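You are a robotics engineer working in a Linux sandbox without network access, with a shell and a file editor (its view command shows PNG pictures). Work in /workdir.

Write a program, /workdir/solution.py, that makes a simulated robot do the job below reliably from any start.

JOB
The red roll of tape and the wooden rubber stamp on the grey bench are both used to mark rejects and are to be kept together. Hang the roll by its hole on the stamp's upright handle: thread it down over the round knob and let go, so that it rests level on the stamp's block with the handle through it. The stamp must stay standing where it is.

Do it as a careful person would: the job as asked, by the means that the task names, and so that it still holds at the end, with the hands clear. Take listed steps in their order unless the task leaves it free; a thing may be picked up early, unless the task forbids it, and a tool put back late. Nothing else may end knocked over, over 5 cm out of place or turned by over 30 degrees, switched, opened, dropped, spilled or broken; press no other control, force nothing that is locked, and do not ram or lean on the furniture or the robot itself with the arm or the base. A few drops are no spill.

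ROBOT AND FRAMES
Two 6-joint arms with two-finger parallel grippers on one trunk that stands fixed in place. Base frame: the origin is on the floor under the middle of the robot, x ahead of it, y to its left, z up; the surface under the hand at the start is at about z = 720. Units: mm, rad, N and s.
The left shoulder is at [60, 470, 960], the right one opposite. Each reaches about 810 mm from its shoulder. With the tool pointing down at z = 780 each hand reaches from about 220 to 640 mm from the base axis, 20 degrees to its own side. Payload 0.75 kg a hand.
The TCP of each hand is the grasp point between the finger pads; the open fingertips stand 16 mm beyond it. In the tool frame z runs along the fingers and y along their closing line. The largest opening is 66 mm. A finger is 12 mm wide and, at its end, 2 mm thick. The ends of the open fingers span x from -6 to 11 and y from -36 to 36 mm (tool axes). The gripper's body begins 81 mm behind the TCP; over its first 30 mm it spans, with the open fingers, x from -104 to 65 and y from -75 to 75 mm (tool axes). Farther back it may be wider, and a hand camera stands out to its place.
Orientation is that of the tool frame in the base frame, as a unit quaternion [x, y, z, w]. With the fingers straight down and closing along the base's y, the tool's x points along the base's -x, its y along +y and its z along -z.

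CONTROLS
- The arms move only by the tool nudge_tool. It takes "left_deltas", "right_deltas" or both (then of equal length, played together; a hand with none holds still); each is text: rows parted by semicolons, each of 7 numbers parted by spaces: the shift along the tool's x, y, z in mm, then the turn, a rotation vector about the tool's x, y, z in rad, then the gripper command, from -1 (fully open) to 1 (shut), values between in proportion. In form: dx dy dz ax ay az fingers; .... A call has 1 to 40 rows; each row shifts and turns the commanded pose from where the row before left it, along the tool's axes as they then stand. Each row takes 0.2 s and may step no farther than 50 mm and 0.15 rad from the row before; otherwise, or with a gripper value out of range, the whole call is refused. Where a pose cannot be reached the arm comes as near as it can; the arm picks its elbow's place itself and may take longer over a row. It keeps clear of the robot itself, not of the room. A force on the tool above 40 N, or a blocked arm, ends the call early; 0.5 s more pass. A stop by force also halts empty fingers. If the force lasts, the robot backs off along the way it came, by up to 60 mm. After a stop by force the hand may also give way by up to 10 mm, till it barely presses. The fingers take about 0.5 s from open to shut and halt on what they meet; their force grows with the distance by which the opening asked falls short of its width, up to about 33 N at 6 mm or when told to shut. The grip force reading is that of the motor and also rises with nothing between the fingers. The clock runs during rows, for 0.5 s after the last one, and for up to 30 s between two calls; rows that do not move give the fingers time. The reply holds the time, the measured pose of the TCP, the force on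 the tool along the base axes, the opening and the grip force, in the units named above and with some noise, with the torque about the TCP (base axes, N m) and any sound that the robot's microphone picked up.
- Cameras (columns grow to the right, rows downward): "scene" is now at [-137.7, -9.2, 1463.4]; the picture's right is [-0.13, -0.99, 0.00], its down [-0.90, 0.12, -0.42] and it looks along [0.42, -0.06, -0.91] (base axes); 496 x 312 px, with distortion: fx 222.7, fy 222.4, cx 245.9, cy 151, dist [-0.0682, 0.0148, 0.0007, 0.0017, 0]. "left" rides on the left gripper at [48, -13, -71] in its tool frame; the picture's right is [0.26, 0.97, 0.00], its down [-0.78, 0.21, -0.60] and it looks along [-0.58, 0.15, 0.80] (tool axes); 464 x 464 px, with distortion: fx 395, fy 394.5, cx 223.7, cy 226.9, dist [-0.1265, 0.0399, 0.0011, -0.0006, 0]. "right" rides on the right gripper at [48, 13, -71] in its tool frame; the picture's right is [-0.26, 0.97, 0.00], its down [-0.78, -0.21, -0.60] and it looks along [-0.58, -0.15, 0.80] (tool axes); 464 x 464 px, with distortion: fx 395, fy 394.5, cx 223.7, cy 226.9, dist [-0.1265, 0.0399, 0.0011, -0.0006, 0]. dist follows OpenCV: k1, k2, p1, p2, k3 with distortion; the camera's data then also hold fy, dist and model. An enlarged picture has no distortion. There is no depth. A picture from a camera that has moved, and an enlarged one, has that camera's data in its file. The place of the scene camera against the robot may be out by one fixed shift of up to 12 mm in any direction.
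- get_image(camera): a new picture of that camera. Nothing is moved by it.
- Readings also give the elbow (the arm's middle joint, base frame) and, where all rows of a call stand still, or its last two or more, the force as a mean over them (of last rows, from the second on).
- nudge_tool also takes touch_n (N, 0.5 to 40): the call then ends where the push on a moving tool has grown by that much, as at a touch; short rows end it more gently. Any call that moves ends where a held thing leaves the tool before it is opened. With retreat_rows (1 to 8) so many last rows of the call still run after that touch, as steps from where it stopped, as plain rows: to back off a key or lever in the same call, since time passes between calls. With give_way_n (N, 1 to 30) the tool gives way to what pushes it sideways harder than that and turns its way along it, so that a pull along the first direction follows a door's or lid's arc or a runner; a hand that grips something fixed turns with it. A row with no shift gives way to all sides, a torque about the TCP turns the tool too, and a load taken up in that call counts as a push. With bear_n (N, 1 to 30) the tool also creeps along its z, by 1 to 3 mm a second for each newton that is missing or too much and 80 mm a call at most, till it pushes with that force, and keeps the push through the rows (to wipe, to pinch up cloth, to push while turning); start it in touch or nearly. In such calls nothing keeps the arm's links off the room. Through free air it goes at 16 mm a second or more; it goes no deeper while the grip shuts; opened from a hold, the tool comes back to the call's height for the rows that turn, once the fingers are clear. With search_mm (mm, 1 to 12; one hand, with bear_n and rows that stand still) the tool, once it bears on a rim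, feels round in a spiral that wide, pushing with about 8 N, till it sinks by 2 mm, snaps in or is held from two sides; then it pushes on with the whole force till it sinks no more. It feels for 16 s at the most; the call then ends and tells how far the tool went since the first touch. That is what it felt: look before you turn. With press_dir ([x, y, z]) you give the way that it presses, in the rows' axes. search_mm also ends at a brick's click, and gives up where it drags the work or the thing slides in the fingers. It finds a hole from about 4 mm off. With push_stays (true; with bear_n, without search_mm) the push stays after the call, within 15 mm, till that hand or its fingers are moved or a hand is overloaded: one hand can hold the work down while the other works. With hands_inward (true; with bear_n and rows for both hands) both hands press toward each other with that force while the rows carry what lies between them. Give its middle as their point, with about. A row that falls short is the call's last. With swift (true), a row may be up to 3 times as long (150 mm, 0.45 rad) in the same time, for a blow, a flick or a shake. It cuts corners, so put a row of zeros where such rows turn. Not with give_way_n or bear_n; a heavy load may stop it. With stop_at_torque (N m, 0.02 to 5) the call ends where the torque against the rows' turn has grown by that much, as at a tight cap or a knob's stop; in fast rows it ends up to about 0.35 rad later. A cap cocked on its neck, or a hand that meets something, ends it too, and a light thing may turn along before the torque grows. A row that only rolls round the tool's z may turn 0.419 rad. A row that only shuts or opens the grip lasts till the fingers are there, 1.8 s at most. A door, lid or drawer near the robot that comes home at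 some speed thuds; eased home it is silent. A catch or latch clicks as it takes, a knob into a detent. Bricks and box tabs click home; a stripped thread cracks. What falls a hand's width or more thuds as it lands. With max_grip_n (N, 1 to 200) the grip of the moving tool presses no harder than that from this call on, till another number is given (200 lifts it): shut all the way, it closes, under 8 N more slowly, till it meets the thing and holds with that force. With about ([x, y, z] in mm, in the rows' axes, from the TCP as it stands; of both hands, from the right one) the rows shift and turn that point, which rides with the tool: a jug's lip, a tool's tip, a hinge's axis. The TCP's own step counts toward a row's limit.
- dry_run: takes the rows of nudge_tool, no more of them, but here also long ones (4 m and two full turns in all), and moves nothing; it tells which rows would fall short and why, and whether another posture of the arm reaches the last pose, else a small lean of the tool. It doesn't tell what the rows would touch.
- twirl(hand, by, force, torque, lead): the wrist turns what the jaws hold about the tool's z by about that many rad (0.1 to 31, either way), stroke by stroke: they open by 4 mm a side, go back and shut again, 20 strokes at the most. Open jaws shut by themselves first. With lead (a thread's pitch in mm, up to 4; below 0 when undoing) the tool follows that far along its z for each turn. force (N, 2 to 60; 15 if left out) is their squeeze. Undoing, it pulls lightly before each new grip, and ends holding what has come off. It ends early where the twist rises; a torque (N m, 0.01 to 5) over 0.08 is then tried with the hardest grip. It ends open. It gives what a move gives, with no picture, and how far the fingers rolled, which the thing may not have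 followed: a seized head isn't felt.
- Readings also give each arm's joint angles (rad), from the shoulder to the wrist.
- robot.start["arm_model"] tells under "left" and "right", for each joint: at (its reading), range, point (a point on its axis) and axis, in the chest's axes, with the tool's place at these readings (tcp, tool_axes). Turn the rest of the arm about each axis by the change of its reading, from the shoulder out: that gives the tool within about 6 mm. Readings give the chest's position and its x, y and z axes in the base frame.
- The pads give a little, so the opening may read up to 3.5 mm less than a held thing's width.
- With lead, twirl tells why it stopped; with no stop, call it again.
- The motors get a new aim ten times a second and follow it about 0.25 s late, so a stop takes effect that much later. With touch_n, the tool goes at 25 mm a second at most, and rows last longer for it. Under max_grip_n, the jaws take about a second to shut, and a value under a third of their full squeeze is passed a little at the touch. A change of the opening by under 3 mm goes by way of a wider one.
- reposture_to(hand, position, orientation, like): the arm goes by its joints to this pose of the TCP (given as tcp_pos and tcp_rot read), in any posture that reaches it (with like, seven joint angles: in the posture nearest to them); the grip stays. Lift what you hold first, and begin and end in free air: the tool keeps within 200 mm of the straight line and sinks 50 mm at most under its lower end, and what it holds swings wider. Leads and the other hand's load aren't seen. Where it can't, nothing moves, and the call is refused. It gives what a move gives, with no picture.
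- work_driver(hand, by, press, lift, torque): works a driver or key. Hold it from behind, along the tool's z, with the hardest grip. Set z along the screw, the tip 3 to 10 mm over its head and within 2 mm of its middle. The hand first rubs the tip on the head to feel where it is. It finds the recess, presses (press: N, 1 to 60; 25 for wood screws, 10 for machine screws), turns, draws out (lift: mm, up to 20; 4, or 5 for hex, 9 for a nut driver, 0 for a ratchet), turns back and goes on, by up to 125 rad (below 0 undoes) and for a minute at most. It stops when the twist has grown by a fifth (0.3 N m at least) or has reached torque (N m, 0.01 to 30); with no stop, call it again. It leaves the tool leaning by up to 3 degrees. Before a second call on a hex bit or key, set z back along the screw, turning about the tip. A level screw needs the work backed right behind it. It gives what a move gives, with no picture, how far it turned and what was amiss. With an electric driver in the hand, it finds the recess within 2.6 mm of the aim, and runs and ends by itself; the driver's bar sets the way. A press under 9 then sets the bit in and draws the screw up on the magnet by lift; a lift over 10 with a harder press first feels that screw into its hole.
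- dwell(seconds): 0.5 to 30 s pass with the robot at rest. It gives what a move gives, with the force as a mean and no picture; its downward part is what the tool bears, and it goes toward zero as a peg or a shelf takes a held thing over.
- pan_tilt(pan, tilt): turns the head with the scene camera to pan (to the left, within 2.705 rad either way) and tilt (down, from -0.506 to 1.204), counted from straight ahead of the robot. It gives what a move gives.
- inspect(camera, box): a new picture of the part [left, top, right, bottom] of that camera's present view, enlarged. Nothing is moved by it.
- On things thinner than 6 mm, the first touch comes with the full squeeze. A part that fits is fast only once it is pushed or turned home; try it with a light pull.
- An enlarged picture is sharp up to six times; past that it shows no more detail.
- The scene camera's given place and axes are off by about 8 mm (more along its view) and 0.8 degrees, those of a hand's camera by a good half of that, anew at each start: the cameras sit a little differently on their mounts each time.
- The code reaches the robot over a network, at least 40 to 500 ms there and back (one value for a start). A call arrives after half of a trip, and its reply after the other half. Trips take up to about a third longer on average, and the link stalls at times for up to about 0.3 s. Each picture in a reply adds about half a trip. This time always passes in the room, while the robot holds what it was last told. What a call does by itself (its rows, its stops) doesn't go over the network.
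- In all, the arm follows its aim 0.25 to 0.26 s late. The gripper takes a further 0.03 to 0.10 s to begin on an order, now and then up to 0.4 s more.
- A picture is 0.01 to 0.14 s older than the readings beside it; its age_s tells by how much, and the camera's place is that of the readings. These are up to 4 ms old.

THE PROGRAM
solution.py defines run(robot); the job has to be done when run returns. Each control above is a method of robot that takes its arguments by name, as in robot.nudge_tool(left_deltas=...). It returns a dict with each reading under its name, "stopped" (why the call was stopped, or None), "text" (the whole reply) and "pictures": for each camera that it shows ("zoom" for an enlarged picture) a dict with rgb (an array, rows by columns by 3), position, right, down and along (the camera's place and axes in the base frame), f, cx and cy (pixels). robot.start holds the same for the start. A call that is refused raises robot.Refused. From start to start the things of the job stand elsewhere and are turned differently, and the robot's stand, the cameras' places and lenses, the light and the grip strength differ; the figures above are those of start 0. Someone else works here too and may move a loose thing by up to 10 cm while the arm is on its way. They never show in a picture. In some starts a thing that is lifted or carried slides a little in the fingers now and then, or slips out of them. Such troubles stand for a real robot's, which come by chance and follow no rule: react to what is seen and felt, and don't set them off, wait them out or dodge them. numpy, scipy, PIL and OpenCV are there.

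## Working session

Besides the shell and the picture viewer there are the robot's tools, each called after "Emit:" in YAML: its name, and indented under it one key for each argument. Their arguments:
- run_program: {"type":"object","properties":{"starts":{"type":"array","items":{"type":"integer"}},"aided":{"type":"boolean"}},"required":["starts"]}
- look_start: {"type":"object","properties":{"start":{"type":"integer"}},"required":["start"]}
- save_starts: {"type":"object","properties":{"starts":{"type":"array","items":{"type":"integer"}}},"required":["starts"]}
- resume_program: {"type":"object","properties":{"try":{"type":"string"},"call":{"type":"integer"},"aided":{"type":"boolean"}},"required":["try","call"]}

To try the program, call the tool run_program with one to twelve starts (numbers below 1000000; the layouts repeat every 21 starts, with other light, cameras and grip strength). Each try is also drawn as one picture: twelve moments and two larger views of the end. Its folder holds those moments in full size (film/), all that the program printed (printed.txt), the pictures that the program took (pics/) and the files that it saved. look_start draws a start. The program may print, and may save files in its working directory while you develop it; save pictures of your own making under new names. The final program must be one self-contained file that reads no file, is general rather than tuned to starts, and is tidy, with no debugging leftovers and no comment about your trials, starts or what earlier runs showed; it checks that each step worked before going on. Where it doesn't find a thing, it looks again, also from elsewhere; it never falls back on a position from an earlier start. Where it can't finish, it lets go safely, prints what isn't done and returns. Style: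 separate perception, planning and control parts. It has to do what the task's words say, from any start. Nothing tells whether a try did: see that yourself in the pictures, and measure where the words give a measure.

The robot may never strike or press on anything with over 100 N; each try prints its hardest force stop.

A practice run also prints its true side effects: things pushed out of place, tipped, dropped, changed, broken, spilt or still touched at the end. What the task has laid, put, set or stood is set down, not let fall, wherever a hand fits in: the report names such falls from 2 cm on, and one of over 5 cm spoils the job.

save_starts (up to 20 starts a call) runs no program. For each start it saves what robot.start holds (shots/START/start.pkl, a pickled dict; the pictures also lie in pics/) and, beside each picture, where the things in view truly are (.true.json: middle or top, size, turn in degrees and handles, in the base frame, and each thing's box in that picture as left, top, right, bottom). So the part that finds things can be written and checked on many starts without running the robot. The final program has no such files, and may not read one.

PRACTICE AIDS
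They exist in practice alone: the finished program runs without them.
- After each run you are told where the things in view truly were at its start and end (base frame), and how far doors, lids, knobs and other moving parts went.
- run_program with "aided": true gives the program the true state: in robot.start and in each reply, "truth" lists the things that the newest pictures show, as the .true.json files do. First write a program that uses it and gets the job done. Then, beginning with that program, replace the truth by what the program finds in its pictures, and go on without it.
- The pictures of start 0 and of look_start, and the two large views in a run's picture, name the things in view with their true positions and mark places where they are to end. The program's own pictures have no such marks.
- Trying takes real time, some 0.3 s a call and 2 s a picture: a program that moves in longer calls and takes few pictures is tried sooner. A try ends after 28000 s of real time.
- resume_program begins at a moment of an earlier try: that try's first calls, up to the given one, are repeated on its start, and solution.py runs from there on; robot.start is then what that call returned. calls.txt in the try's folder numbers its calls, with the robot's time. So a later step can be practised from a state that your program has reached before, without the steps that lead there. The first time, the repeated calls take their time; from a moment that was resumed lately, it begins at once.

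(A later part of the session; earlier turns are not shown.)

```bash
cd /workdir; wc -l dev/p*.py; cat dev/build.sh; cat dev/p1_perception.py
```

```text
  396 dev/p1_perception.py
  263 dev/p2_planning.py
  431 dev/p3_control.py
   54 dev/p4_debug.py
   74 dev/per0.py
    7 dev/plot.py
 1225 total
cd /workdir; cat dev/p1_perception.py dev/p2_planning.py dev/p3_control.py > dev/final.py
if [ "$1" = final ]; then cp dev/final.py solution.py; else cat dev/final.py dev/p4_debug.py > solution.py; fi
python3 -m py_compile solution.py
"""Hang the red roll of tape on the upright handle of the wooden rubber stamp.

The roll is wider than the jaws open, so it is pinched by its wall. It is then lowered over the
knob under the eye of the hand's camera, leaning a little so that the finger in the hole stays
clear of the knob. If no hand reaches both things, the roll is first set down between the hands.

Lengths are in mm, angles in rad.
"""
from dataclasses import dataclass
from itertools import product

import cv2
import numpy as np
from scipy.ndimage import binary_fill_holes, map_coordinates
from scipy.spatial.transform import Rotation

# ======================================================================================
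# Geometry
# ======================================================================================

UP = np.array([0.0, 0.0, 1.0])
TOOL_DOWN = np.diag([-1.0, 1.0, -1.0])
BENCH_Z = 720.0

ROLL_RADIUS, HOLE_RADIUS, ROLL_HALF_HEIGHT = 40.0, 28.2, 9.0
WALL_RADIUS = (ROLL_RADIUS + HOLE_RADIUS) / 2

# The stamp's frame lies on the middle of the block's top, with x along the block.
BLOCK_HALF_LENGTH, BLOCK_HALF_WIDTH, BLOCK_HEIGHT = 31.0, 15.0, 17.0
KNOB_HEIGHT, KNOB_RADIUS, HANDLE_HEIGHT = 44.1, 15.65, 61.0

MAX_OPENING = 66.0
FINGERTIP = np.array([3.5, 0.0, 16.0])  # middle between the fingers' ends, in the tool's frame


def unit(v):
    return v / (np.linalg.norm(v, axis=-1, keepdims=True) + 1e-12)


def turn(vector):
    return Rotation.from_rotvec(vector).as_matrix()


def turn_vector(matrix):
    return Rotation.from_matrix(matrix).as_rotvec()


def angle_between(a, b):
    return np.arctan2(np.linalg.norm(np.cross(a, b)), np.dot(a, b))


def turn_onto(a, b):
    """The least rotation that brings direction a onto direction b."""
    return turn(unit(np.cross(a, b)) * angle_between(a, b))


def heading(angle):
    return np.array([np.cos(angle), np.sin(angle), 0.0])


def apart(a, b):
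    """Distance between two points as seen from above."""
    return np.linalg.norm((np.asarray(a) - b)[..., :2], axis=-1)


@dataclass
class Pose:
    p: np.ndarray
    R: np.ndarray

    def __matmul__(self, other):
        return Pose(self.apply(other.p), self.R @ other.R)

    def apply(self, points):
        return np.asarray(points) @ self.R.T + self.p

    def inverse(self):
        return Pose(-self.R.T @ self.p, self.R.T)

    def shifted(self, by):
        return Pose(self.p + by, self.R)

    @property
    def axis(self):
        return self.R[:, 2]


# ======================================================================================
# Perception
# ======================================================================================

def camera_pose(picture):
    axes = np.column_stack([picture["right"], picture["down"], picture["along"]])
    return Pose(np.array(picture["position"], float), Rotation.from_matrix(axes).as_matrix())


class View:
    """A picture with its camera, white-balanced on the bench and sorted into colours."""

    def __init__(self, picture, camera=None):
        self.camera = camera or camera_pose(picture)
        self.f = picture["f"]
        self.matrix = np.array([[self.f, 0, picture["cx"]],
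                                [0, picture.get("fy", self.f), picture["cy"]], [0, 0, 1.0]])
        self.distortion = np.array(picture.get("dist", np.zeros(5)), float)

        rgb = np.asarray(picture["rgb"], np.float32)
        sample = rgb[::3, ::3].reshape(-1, 3)
        least, most = sample.min(1), sample.max(1)
        grey = sample[(least > 0.6 * np.percentile(least, 90)) & (most < 1.45 * least)]
        white = np.median(grey if len(grey) > 50 else sample, axis=0) + 1
        self.rgb = cv2.GaussianBlur(rgb / white.astype(np.float32), (0, 0), 0.7)

        logs = np.log(self.rgb + 0.04)
        redness, yellowness = logs[..., 0] - logs[..., 1], logs[..., 1] - logs[..., 2]
        self.red = (redness > 0.36) & (yellowness < 0.4 * redness) & (self.rgb[..., 0] > 0.2)
        self.wood = binary_fill_holes((redness > 0.13) & (yellowness > 0.22) & (self.rgb[..., 0] > 0.2)
                                      & (yellowness > 0.55 * redness) & (yellowness < 3 * redness))
        self.dark = (self.rgb.max(2) < 0.45) & ~self.red & ~self.wood
        self.hidden = self.dark.copy()

    def rays(self, pixels):
        flat = cv2.undistortPoints(np.asarray(pixels, float).reshape(-1, 1, 2),
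                                   self.matrix, self.distortion).reshape(-1, 2)
        return unit(np.c_[flat, np.ones(len(flat))]) @ self.camera.R.T

    def project(self, points):
        seen = self.camera.inverse().apply(np.atleast_2d(points))
        seen[:, 2] = np.maximum(seen[:, 2], 1.0)
        return cv2.projectPoints(seen, np.zeros(3), np.zeros(3), self.matrix, self.distortion)[0][:, 0]

    def contains(self, pixels, margin=0):
        size = np.array(self.red.shape[::-1])
        return ((pixels >= margin) & (pixels <= size - 1 - margin)).all(-1)

    def on_level(self, pixels, z):
        """Where the pixels' rays meet the height z."""
        rays = self.rays(pixels)
        return self.camera.p + rays * ((z - self.camera.p[2]) / np.minimum(rays[:, 2:], -0.05))

    def hide(self, fingers, tool):
        """Mark what the hand's own fingers cover."""
        rows, columns = np.mgrid[0:self.red.shape[0]:4, 0:self.red.shape[1]:4]
        gap = gaps(fingers, tool, self, self.rays(np.c_[columns.ravel(), rows.ravel()] + 1.5))
        gap = cv2.resize(gap.reshape(rows.shape), self.red.shape[::-1])
        self.hidden = (self.dark & (gap < 3) | (gap < 0.3)) & ~self.red & ~self.wood

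    def outline(self, mask, hidden):
        """Sub-pixel points on the mask's edge, except where it borders on something hidden."""
        contours = cv2.findContours(mask.astype(np.uint8), cv2.RETR_LIST, cv2.CHAIN_APPROX_NONE)[0]
        points = np.vstack([c[:, 0] for c in contours if len(c) > 15] + [np.zeros((0, 2), int)])
        slope = np.dstack(np.gradient(cv2.GaussianBlur(mask.astype(np.float32), (0, 0), 2))[::-1])
        outward = -unit(slope[points[:, 1], points[:, 0]])
        steps = np.linspace(-3, 4, 15)
        lines = points[:, None] + steps[:, None] * outward[:, None]
        lines = lines[self.contains(lines, 1).all(1)]
        beyond = np.rint(lines[:, -1]).astype(int)
        lines = lines[~(hidden | mask)[beyond[:, 1], beyond[:, 0]]]
        colours = np.stack([map_coordinates(self.rgb[..., k], [lines[..., 1], lines[..., 0]], order=1)
                            for k in range(3)], -1)
        contrast = colours[:, :1] - colours[:, -1:]
        inside = ((colours - colours[:, -1:]) * contrast).sum(2) / ((contrast ** 2).sum(2) + 1e-9)
        share = (np.clip(inside, 0, 1).sum(1, keepdims=True) - 0.5) / (len(steps) - 1)
        return lines[:, 0] + share * (lines[:, -1] - lines[:, 0])


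# Each shape tells, for rays given in its own frame, by how much they miss it (below 0: they hit).

def convex_gap(origin, rays, corners, edges):
    spans = unit(np.cross(rays[:, None], edges)) @ (corners - origin).T
    return np.maximum(spans.min(2), -spans.max(2)).max(1)


def box_corners(x, y, z):
    return np.array([[a, b, c] for a in x for b in y for c in z], float)


class RollShape:
    name = "roll"
    rest_height = ROLL_HALF_HEIGHT  # of its frame over the bench
    middle = np.zeros(3)
    radius = 42.0
    area = (700, 6000)  # of its colour in a picture, mm^2
    yaws = (0.0,)

    @staticmethod
    def masks(view):
        return view.red, view.hidden | view.wood

    @staticmethod
    def gap(origin, rays):
        slope = rays[:, :2] / np.where(np.abs(rays[:, 2:]) < 1e-4, 1e-4, rays[:, 2:])
        top, bottom = (origin[:2] + slope * (z - origin[2]) for z in (ROLL_HALF_HEIGHT, -ROLL_HALF_HEIGHT))
        run = bottom - top
        nearest = top + run * np.clip(-(top * run).sum(1) / ((run ** 2).sum(1) + 1e-9), 0, 1)[:, None]
        farthest = np.where(((top ** 2).sum(1) > (bottom ** 2).sum(1))[:, None], top, bottom)
        outside = np.linalg.norm(nearest, axis=1) - ROLL_RADIUS
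        through = HOLE_RADIUS - np.linalg.norm(farthest, axis=1)
        across = unit(np.where((outside > through)[:, None], nearest, farthest))
        return np.maximum(outside, through) / np.sqrt(1 + (across * slope).sum(1) ** 2)


class StampShape:
    """The bare wood: a rounded block less its label, and the handle as a string of balls."""
    name = "stamp"
    rest_height = BLOCK_HEIGHT
    middle = np.array([0.0, 0.0, 20.0])
    radius = 52.0
    area = (500, 4500)
    yaws = np.arange(8) * np.pi / 4

    rounding = 3.5
    block = box_corners((-27.5, 27.5), (-11.5, 11.5), (-10.1, -3.5))
    label = box_corners((-25.0, 25.0), (-BLOCK_HALF_WIDTH,), (-13.0, -2.7))
    profile = np.array([[1.0, 8.6], [18.8, 6.5], [32.7, 11.3], [KNOB_HEIGHT, KNOB_RADIUS], [59.4, 1.6]])
    balls = np.vstack([np.linspace(a, b, 7) for a, b in zip(profile, profile[1:])])

    @staticmethod
    def masks(view):
        return view.wood, view.hidden | view.red

    def gap(self, origin, rays):
        centres = np.outer(self.balls[:, 0], UP) - origin
        misses = np.sqrt(np.maximum((centres ** 2).sum(1) - (rays @ centres.T) ** 2, 0))
        block = convex_gap(origin, rays, self.block, np.eye(3)) - self.rounding
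        if origin[1] < -BLOCK_HALF_WIDTH - 2:
            block = np.maximum(block, -convex_gap(origin, rays, self.label, np.eye(3)))
        return np.minimum((misses - self.balls[:, 1]).min(1), block)


class FingersShape:
    """The two wedge-shaped fingers at a given opening, in the tool's frame."""
    TIP_X, TIP_Y = (-1.2, 8.3), (-1.3, 0.4)
    FLARE_X, FLARE_Y = (-0.33, 0.21), (0.08, 0.40)
    LENGTH = 70.0

    def __init__(self, opening):
        self.opening = opening
        tip = box_corners(self.TIP_X, np.add(self.TIP_Y, opening / 2), (FINGERTIP[2],))
        flare = box_corners(self.FLARE_X, self.FLARE_Y, (-1.0,))
        self.corners = np.vstack([tip, tip + self.LENGTH * flare])
        self.edges = np.vstack([np.eye(3)[:2], flare])

    def gap(self, origin, rays):
        return np.minimum(*(convex_gap(origin, rays, self.corners * mirror, self.edges * mirror)
                            for mirror in ([1, 1, 1], [1, -1, 1])))


ROLL, STAMP = RollShape(), StampShape()


@dataclass
class Sighting:
    pose: Pose
    match: float  # share of the outline that lies on the model's
    spread: np.ndarray  # uncertainty of the shift (3) and of the turn (3)
    overlap: float = 0.0  # of the model's silhouette and the coloured patch
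    shown: float = 0.0  # share of the model's silhouette that is in plain view

    @property
    def good(self):
        return self.match > 0.65 and self.overlap > 0.75

    @property
    def whole(self):
        return self.good and self.shown > 0.6


def gaps(shape, pose, view, rays):
    return shape.gap(pose.inverse().apply(view.camera.p), rays @ pose.R)


def fit(shape, view, pixels, seed, freedom, coarsest=8.0):
    """Robustly fit a shape's pose to outline pixels.

    freedom tells how far off the seed may be: sideways, in height, in tilt and in yaw.
    """
    rays = view.rays(pixels[::1 + len(pixels) // 300])
    sigma = np.repeat(freedom, (2, 1, 2, 1))
    finest = max(0.5, np.linalg.norm(seed.p - view.camera.p) / view.f)
    weight = min(1.0, 40 / len(rays)) / (0.5 * finest) ** 2  # neighbouring points err alike
    probes = np.repeat((0.05, 0.001), 3)

    def posed(x):
        return Pose(seed.p + x[:3], turn(x[3:]) @ seed.R)

    x = np.zeros(6)
    for scale in np.r_[np.geomspace(max(coarsest, finest), finest, 12), [finest] * 4]:
        miss = gaps(shape, posed(x), view, rays)
        slope = np.column_stack([gaps(shape, posed(x + d), view, rays) - miss for d in np.diag(probes)]) / probes
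        trust = weight * (finest / scale) ** 2 / (1 + (miss / scale) ** 2 / 2) ** 2
        normal = slope.T @ (slope * trust[:, None]) + np.diag(sigma ** -2.0)
        x -= np.linalg.solve(normal, slope.T @ (trust * miss) + x / sigma ** 2)
    match = np.mean(np.abs(gaps(shape, posed(x), view, rays)) < 1.5 * finest)
    return Sighting(posed(x), match, np.sqrt(np.diag(np.linalg.inv(normal))))


def compare(shape, view, sighting):
    """Rate a sighting by how its silhouette covers the patch of the thing's colour."""
    mask, hidden = shape.masks(view)
    offset = sighting.pose.apply(shape.middle) - view.camera.p
    grid = box_corners(*[np.linspace(-1.15, 1.15, 60) * shape.radius] * 2, (0,))
    points = offset + grid @ turn_onto(UP, offset).T
    model = gaps(shape, sighting.pose, view, unit(points)) < 0
    pixels = view.project(view.camera.p + points)
    framed = view.contains(pixels)
    columns, rows = np.rint(pixels[framed]).astype(int).T
    patch, covered = mask[rows, columns], (hidden | view.wood | view.red)[rows, columns]
    both = (model[framed] & patch).sum()
    sighting.overlap = both / max(1, (patch | model[framed] & ~covered).sum())
    sighting.shown = both / max(1, model.sum())
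    return sighting


def edge_near(shape, view, edge, middle, reach):
    """Those of the outline pixels whose rays pass a point within reach."""
    if len(edge) == 0:
        return edge
    return edge[np.linalg.norm(np.cross(view.rays(edge), middle - view.camera.p), axis=1) < reach]


def track(shape, view, seed, freedom, coarsest=8.0):
    """Sight a thing whose pose is roughly known, or give None."""
    edge = view.outline(*shape.masks(view))
    edge = edge_near(shape, view, edge, seed.apply(shape.middle), shape.radius + 2 * freedom[0])
    if len(edge) < 40:
        return None
    sighting = compare(shape, view, fit(shape, view, edge, seed, freedom, coarsest))
    return sighting if sighting.good else None


def track_held(view, expected):
    """Sight the roll in the fingers. Part of it is hidden, so it has slid only if that fits far better."""
    firm = track(ROLL, view, expected, (0.02, 0.02, 0.0005, 0.0005), 0.5)
    for twist in (0.0, 0.35, -0.35, 0.7, -0.7):
        free = track(ROLL, view, expected @ Pose(np.zeros(3), turn([0, twist, 0])), (6, 6, 0.2, 0.2))
        if firm or free:
            break
    return firm if firm and (not free or firm.match > free.match - 0.15) else free


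def still_there(shape, view, pose):
    """Does the thing's colour show where its pose says?"""
    return compare(shape, view, Sighting(pose, 1.0, np.zeros(6))).overlap > 0.6


def find(shape, view):
    """Sight a thing that rests on the bench anywhere in the view, or give None."""
    mask, hidden = shape.masks(view)
    edge = view.outline(mask, hidden)
    count, labels, stats, centres = cv2.connectedComponentsWithStats(mask.astype(np.uint8))
    sightings = []
    for k in 1 + np.argsort(-stats[1:, cv2.CC_STAT_AREA])[:8]:
        middle = view.on_level(centres[k], BENCH_Z + shape.rest_height + shape.middle[2])[0]
        area = stats[k, cv2.CC_STAT_AREA] * (np.linalg.norm(middle - view.camera.p) / view.f) ** 2
        near = edge_near(shape, view, edge, middle, 1.5 * shape.radius)
        if not shape.area[0] < area < shape.area[1] or len(near) < 30 or apart(middle, np.zeros(3)) > 850:
            continue
        for yaw in shape.yaws:
            seed = Pose(middle - shape.middle, turn(yaw * UP))
            sighting = compare(shape, view, fit(shape, view, near, seed, (20, 20, 0.1, 0.5)))
            if sighting.good and abs(sighting.pose.p[2] - BENCH_Z - shape.rest_height) < 60:
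                sightings.append(sighting)
    return max(sightings, key=lambda s: s.match + s.overlap, default=None)


def sight_fingers(view, tool, opening):
    """The tool's pose as its fingertips show it against a light ground, or None."""
    fingers = FingersShape(opening)
    edge = view.outline(view.dark, view.rgb.max(2) < 0.55)
    ends = [edge_near(fingers, view, edge, tool.apply(FINGERTIP + [0, side * opening / 2, 0]), 24)
            for side in (-1, 1)]
    if min(map(len, ends)) < 80:
        return None
    sighting = fit(fingers, view, np.vstack(ends), tool, (5, 5, 0.004, 0.006))
    sure = sighting.match > 0.85 and sighting.spread[:3].max() < 0.7
    return sighting.pose if sure and np.linalg.norm(sighting.pose.p - tool.p) < 16 else None


def bare_bench(view, spots, radius, roll):
    """For each spot: does the view show plain bench all round it, once the roll is taken away?"""
    disc = box_corners(*[np.linspace(-radius, radius, 31)] * 2, (0,))
    disc = disc[apart(disc, np.zeros(3)) <= radius]
    points = (spots[:, None] + disc).reshape(-1, 3)
    pixels = view.project(points)
    smooth = cv2.GaussianBlur(view.rgb, (0, 0), 1.0)
    colour = np.stack([map_coordinates(smooth[..., k], pixels.T[::-1], order=1, mode="nearest")
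                       for k in range(3)], -1)
    by_roll = np.zeros(len(points), bool)
    if roll:
        by_roll = (apart(points, roll.p) < ROLL_RADIUS + 18) | (gaps(ROLL, roll, view, unit(points - view.camera.p)) < 6)
    odd = ~view.contains(pixels) | (np.ptp(colour, axis=1) > 0.12) | (np.abs(colour.mean(1) - 1) > 0.3)
    light = np.ma.masked_where(by_roll, colour.mean(1)).reshape(len(spots), -1)
    even = (light.max(1) - light.min(1)).filled(0) < 0.22
    return even & ~(odd & ~by_roll).reshape(len(spots), -1).any(1)
```

```bash
cd /workdir; cat dev/p2_planning.py
```

```text
# ======================================================================================
# Planning
# ======================================================================================

TRAVEL_Z = 860.0  # the TCP's height for moves across the bench
GRIP_DEPTH = 12.5  # how far the fingertips reach down the roll's wall
GRASP_OPENING, NARROW_OPENING = 32.0, 22.0  # at the latter, the wall just cannot wedge between the fingers
LEANS = np.radians([20.0, 28.0])  # of the roll as it is threaded
OFFSET = 3.5  # of the roll from the handle toward its pinched side, as room for the inner finger
HOVER_HEIGHT = HANDLE_HEIGHT + 43  # of the roll over the block, as it comes to the knob
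MOST_SLANT = np.radians(10)  # a thing that seems to slant more than this really does
RELAY_COST = 2.0  # of passing the roll from hand to hand, on the scale of awkwardness()

# Outermost points of the gripper's body and of its camera, in the tool's frame.
HAND_POINTS = np.array([[-125.0, 0, -140], [0, 80, -85], [0, -80, -85], [65, 0, -60]])
CAMERA_POINTS = np.array([[45.0, 0, -50], [70, 0, -60]])
BASE_PLATE_X = 150.0  # the front edge of the robot's own plate


class Kinematics:
    """One arm's joints, from the model that the robot reports."""
    JOINTS = [0, 1, 3, 4, 5, 6]

    def __init__(self, start, side):
        model = start["arm_model"][side]
        chest = Pose(np.array(start["chest position"]), np.array(start["chest axes"]).T)
        self.at = np.array(model["at"])[self.JOINTS]
        self.points = chest.apply(np.array(model["point"])[self.JOINTS])
        self.axes = unit(np.array(model["axis"])[self.JOINTS] @ chest.R.T)
        self.tool = chest @ Pose(np.array(model["tcp"]), np.array(model["tool_axes"]).T)
        self.tool.R = Rotation.from_matrix(self.tool.R).as_matrix()
        self.shoulder = self.points[1]
        # Keep off the stops, the stretched elbow and the straight wrist.
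        self.low, self.high = (np.array(model["range"])[self.JOINTS] + [0.15, -0.15]).T
        self.low[2:5] = 0.3, -1.3, 0.25
        self.high[3] = 1.3

    def forward(self, q):
        """The tool's pose and the Jacobian."""
        link = Pose(np.zeros(3), np.eye(3))
        points, axes = [], []
        for point, axis, R in zip(self.points, self.axes, turn(self.axes * (q - self.at)[:, None])):
            points.append(link.apply(point))
            axes.append(link.R @ axis)
            link = link @ Pose(point - R @ point, R)
        tool = link @ self.tool
        return tool, np.hstack([np.cross(axes, tool.p - np.array(points)), axes]).T

    def inverse(self, pose, q):
        """Joint angles for the pose, found from q on, or None."""
        for _ in range(25):
            tool, jacobian = self.forward(q)
            error = np.r_[pose.p - tool.p, turn_vector(pose.R @ tool.R.T)]
            step = np.linalg.lstsq(jacobian, error, rcond=None)[0]
            if np.abs(step).max() < 1e-4:
                return q + step
            q = q + step / max(1.0, np.abs(step[:5]).max() / 0.4)
        return None

    def posture(self, pose):
        """Joint angles within the comfortable range for the pose, or None."""
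        wrist = pose.apply([0, 0, -np.linalg.norm(self.tool.p - self.points[4])])
        if np.linalg.norm(wrist - self.shoulder) > np.linalg.norm(np.diff(self.points[[1, 2, 4]], axis=0), axis=1).sum():
            return None
        seed = self.at.copy()
        seed[5] += turn_vector(pose.R @ self.tool.R.T) @ self.axes[5]
        q = self.inverse(pose, seed)
        if q is None:
            return None
        q[5] = (q[5] + np.pi) % (2 * np.pi) - np.pi
        return q if ((self.low < q) & (q < self.high)).all() else None


def awkwardness(arm, tool):
    """What speaks against a pose: strained joints, the hand's bulk near the plate or far ahead."""
    q = arm.posture(tool)
    if q is None:
        return np.inf
    ahead = tool.apply(HAND_POINTS)[:, 0]
    return (4 * max(0, 0.7 - q[2]) + 2 * max(0, abs(q[5]) - 2.2) + 2 * max(0, 0.6 - q[4])
            + max(0, BASE_PLATE_X + 20 - ahead.min()) / 10 + (ahead.max() - tool.p[0]) / 200)


def cheapest(options):
    """The best of some (cost, plan) pairs as such a pair; the plan is None if none is feasible."""
    return min((o for o in options if np.isfinite(o[0])), key=lambda o: o[0], default=(np.inf, None))


def plan_look(arm, point, distance, like=None):
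    """A pose, turned like the given one if possible, whose camera sees the point past the fingers."""
    aim = np.array([-0.3 * np.sign(arm.camera.p[1]), -0.3, 1.0] if arm.grip else [0.0, -0.2, 1.0])
    like = (like or arm.pose).R
    options = []
    for tip in (0.0, 0.3, 0.6):
        for R in [like] + [turn(yaw * UP) @ TOOL_DOWN for yaw in np.arange(12) * np.pi / 6]:
            R = turn(unit(np.cross(point - arm.kinematics.shoulder, UP)) * tip) @ R
            camera = Pose(np.zeros(3), R) @ arm.camera
            tool = Pose(point - camera.apply(distance * unit(aim)), R)
            tool = tool.shifted(camera.R @ aim * min(0, (TRAVEL_Z - 10 - tool.p[2]) / (camera.R @ aim)[2]))
            options.append((awkwardness(arm, tool) + np.linalg.norm(turn_vector(R @ like.T)), tool))
        best = cheapest(options)[1]
        if best:
            return best
    return None


def roll_frame(centre, normal, toward_grip):
    """The roll's frame: z through its hole, y toward the place where it is pinched."""
    x = unit(np.cross(toward_grip, normal))
    return Pose(np.array(centre, float), np.column_stack([x, np.cross(normal, x), normal]))


def grip_of(roll, tool):
    """The roll's frame in the tool's."""
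    normal = roll.axis * -np.sign(roll.axis @ tool.axis)
    return tool.inverse() @ roll_frame(roll.p, normal, tool.apply(FINGERTIP) - roll.p)


def pinch(arm, tip=0.0):
    """The grip to aim for, with the roll on the camera's side and the tool tipped about its y."""
    side = np.sign(arm.camera.p[1])
    normal = turn([0, tip, 0]) @ -UP
    centre = FINGERTIP + [0, side * WALL_RADIUS, 0] + normal * (GRIP_DEPTH - ROLL_HALF_HEIGHT)
    return roll_frame(centre, normal, [0, -side, 0])


def grasp_pose(roll, bearing, grip):
    return roll_frame(roll.p, roll.axis, heading(bearing)) @ grip.inverse()


def room_to_stamp(tool, opening, stamp):
    """The least distance from the fingers' backs and the camera to the stamp."""
    corners = FingersShape(opening).corners
    share = np.linspace(0, 1, 15)[:, None, None]
    edges = corners[:4] + share * (corners[4:] - corners[:4])
    backs = np.concatenate([edges[:, [1, 3]], edges[:, [1, 3]].mean(1, keepdims=True)], 1).reshape(-1, 3)
    points = (stamp.inverse() @ tool).apply(np.vstack([backs, backs * [1, -1, 1], CAMERA_POINTS]))
    handle = np.linalg.norm(points[:, None] - np.outer(STAMP.balls[:, 0], UP), axis=2) - STAMP.balls[:, 1]
    block = (np.abs(points + BLOCK_HEIGHT * UP) - [BLOCK_HALF_LENGTH, BLOCK_HALF_WIDTH, BLOCK_HEIGHT]).max(1)
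    return min(handle.min(), block.min())


def threaded(roll, stamp):
    """Is the handle in the roll's hole?"""
    return apart(roll.p, stamp.p) < HOLE_RADIUS - 3


@dataclass
class Grasp:
    """How the roll is picked up: the pinched place's bearing, the grip, and the tool's outward lean."""
    bearing: float
    grip: Pose
    lean: float
    opening: float

    def tool_pose(self, roll):
        leaning = Pose(FINGERTIP, turn([-self.lean * np.sign(self.grip.p[1]), 0, 0])) @ Pose(-FINGERTIP, np.eye(3))
        return grasp_pose(roll, self.bearing, self.grip) @ leaning


def plan_grasp(arm, roll, stamp):
    """Cost and Grasp. With the handle in the hole, the fingers come in leaning and nearly shut."""
    to_shoulder = arm.kinematics.shoulder - roll.p
    leans, opening = ((0.0, 0.15, 0.3), NARROW_OPENING) if threaded(roll, stamp) else ((0.0,), GRASP_OPENING)
    for tips in ((0.0,), (-0.25, 0.25), (-0.5, 0.5)):
        options = []
        for tip, lean, offset in product(tips, leans, np.arange(-8, 8) * np.pi / 8):
            grasp = Grasp(np.arctan2(to_shoulder[1], to_shoulder[0]) + offset, pinch(arm, tip), lean, opening)
            tool = grasp.tool_pose(roll)
            room = room_to_stamp(tool, opening, stamp)
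            if room > 0:
                strain = max(awkwardness(arm, tool), awkwardness(arm, tool.shifted(100 * UP)))
                crowding = max(0, 25 - room) / 25 + max(0, 6 - room) / 3
                options.append((strain + crowding + 0.2 * abs(offset) + 8 * abs(tip) + lean, grasp))
        cost, grasp = cheapest(options)
        if grasp:
            break
    return cost, grasp


def sound(grip):
    """Do the fingers still hold the wall deeply and squarely enough to thread the roll?"""
    fingertip = grip.inverse().apply(FINGERTIP)
    return ROLL_HALF_HEIGHT - fingertip[2] > 5 and angle_between(grip.axis, -UP) < 0.6


@dataclass
class Threading:
    """How the roll goes over the handle: the pinched place's bearing in the stamp's frame, and the lean."""
    bearing: float
    lean: float

    def roll_pose(self, stamp, height):
        """The roll about the handle, pinched side low, its middle that high over the block."""
        out = heading(self.bearing)
        normal = UP * np.cos(self.lean) + out * np.sin(self.lean)
        return stamp @ roll_frame(OFFSET * out + height * UP, normal, out)

    @property
    def seat(self):
        """The height of the roll's middle at which it meets the block."""
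        foot = Pose(np.zeros(3), np.eye(3))
        roll = self.roll_pose(foot, 0)
        corners = box_corners((1 - BLOCK_HALF_LENGTH, BLOCK_HALF_LENGTH - 1), (1 - BLOCK_HALF_WIDTH, BLOCK_HALF_WIDTH - 1), (0,))
        return (ROLL_HALF_HEIGHT + roll.inverse().apply(corners)[:, 2].max()) / np.cos(self.lean)


def plan_threading(arm, stamp, grip):
    """Cost and Threading. Across the block the roll has room, so it is pinched on that side if possible."""
    for lean in LEANS:
        options = []
        for bearing in np.arange(24) * np.pi / 12:
            way = Threading(bearing, lean)
            strain = max(awkwardness(arm, way.roll_pose(stamp, height) @ grip.inverse())
                         for height in (ROLL_HALF_HEIGHT, HOVER_HEIGHT))
            options.append((strain + 3 * abs(np.cos(bearing)) + 15 * (lean - LEANS[0]), way))
        cost, way = cheapest(options)
        if way:
            break
    return cost, way


def plan_unthreading(arm, stamp):
    """The pose in which a roll just pinched on the stamp stands free about the handle, or None."""
    out = stamp.R.T @ (arm.pose @ arm.grip).R[:, 1]
    way = Threading(np.arctan2(out[1], out[0]), LEANS[0])
    tool = way.roll_pose(stamp, way.seat + 8) @ arm.grip.inverse()
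    return tool if np.isfinite(awkwardness(arm, tool)) else None


def plan_spot(view, giver, grip, taker, roll, stamp):
    """A bare spot where one arm can set the roll down and the taker pick it up, or None."""
    nearest = min(roll.p[0], stamp.p[0]) - 60
    spots = box_corners(np.arange(nearest, nearest + 260, 20), np.arange(-300, 301, 20), (BENCH_Z,))
    stretch = np.maximum(*(apart(spots, arm.kinematics.shoulder) for arm in (giver, taker)))
    costs = (np.maximum(stretch - 550, 0) + np.maximum(140 - apart(spots, stamp.p), 0)
             + np.maximum(BASE_PLATE_X + 130 - spots[:, 0], 0) + 0.1 * apart(spots, roll.p))
    spots = spots[np.argsort(costs)]
    spots = spots[apart(spots, stamp.p) > 100][:150]
    for spot in spots[bare_bench(view, spots, ROLL_RADIUS + 20, None if giver.grip else roll)][:8]:
        lying = Pose(spot + ROLL_HALF_HEIGHT * UP, np.eye(3))
        if plan_set_down(giver, lying, grip, stamp) is not None and plan_grasp(taker, lying, stamp)[1]:
            return lying
    return None


def plan_set_down(arm, lying, grip, stamp):
    """The bearing of the pinched place with which the arm can lay the roll there, or None."""
    options = []
    for bearing in np.arange(16) * np.pi / 8:
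        tool = grasp_pose(lying, bearing, grip)
        crowding = max(0, 30 - room_to_stamp(tool, GRASP_OPENING, stamp)) / 8
        strain = max(awkwardness(arm, tool), awkwardness(arm, tool.shifted(100 * UP)))
        options.append((strain + crowding + 0.3 * np.linalg.norm(turn_vector(tool.R @ arm.pose.R.T)), bearing))
    return cheapest(options)[1]


def hangs_level(roll, stamp):
    """Does the stamp stand, and the roll rest level on its block with the handle through it?"""
    return (threaded(roll, stamp) and abs(roll.p[2] - stamp.p[2] - ROLL_HALF_HEIGHT) < 8
            and angle_between(roll.axis, stamp.axis) < np.radians(5) and angle_between(stamp.axis, UP) < MOST_SLANT)
```

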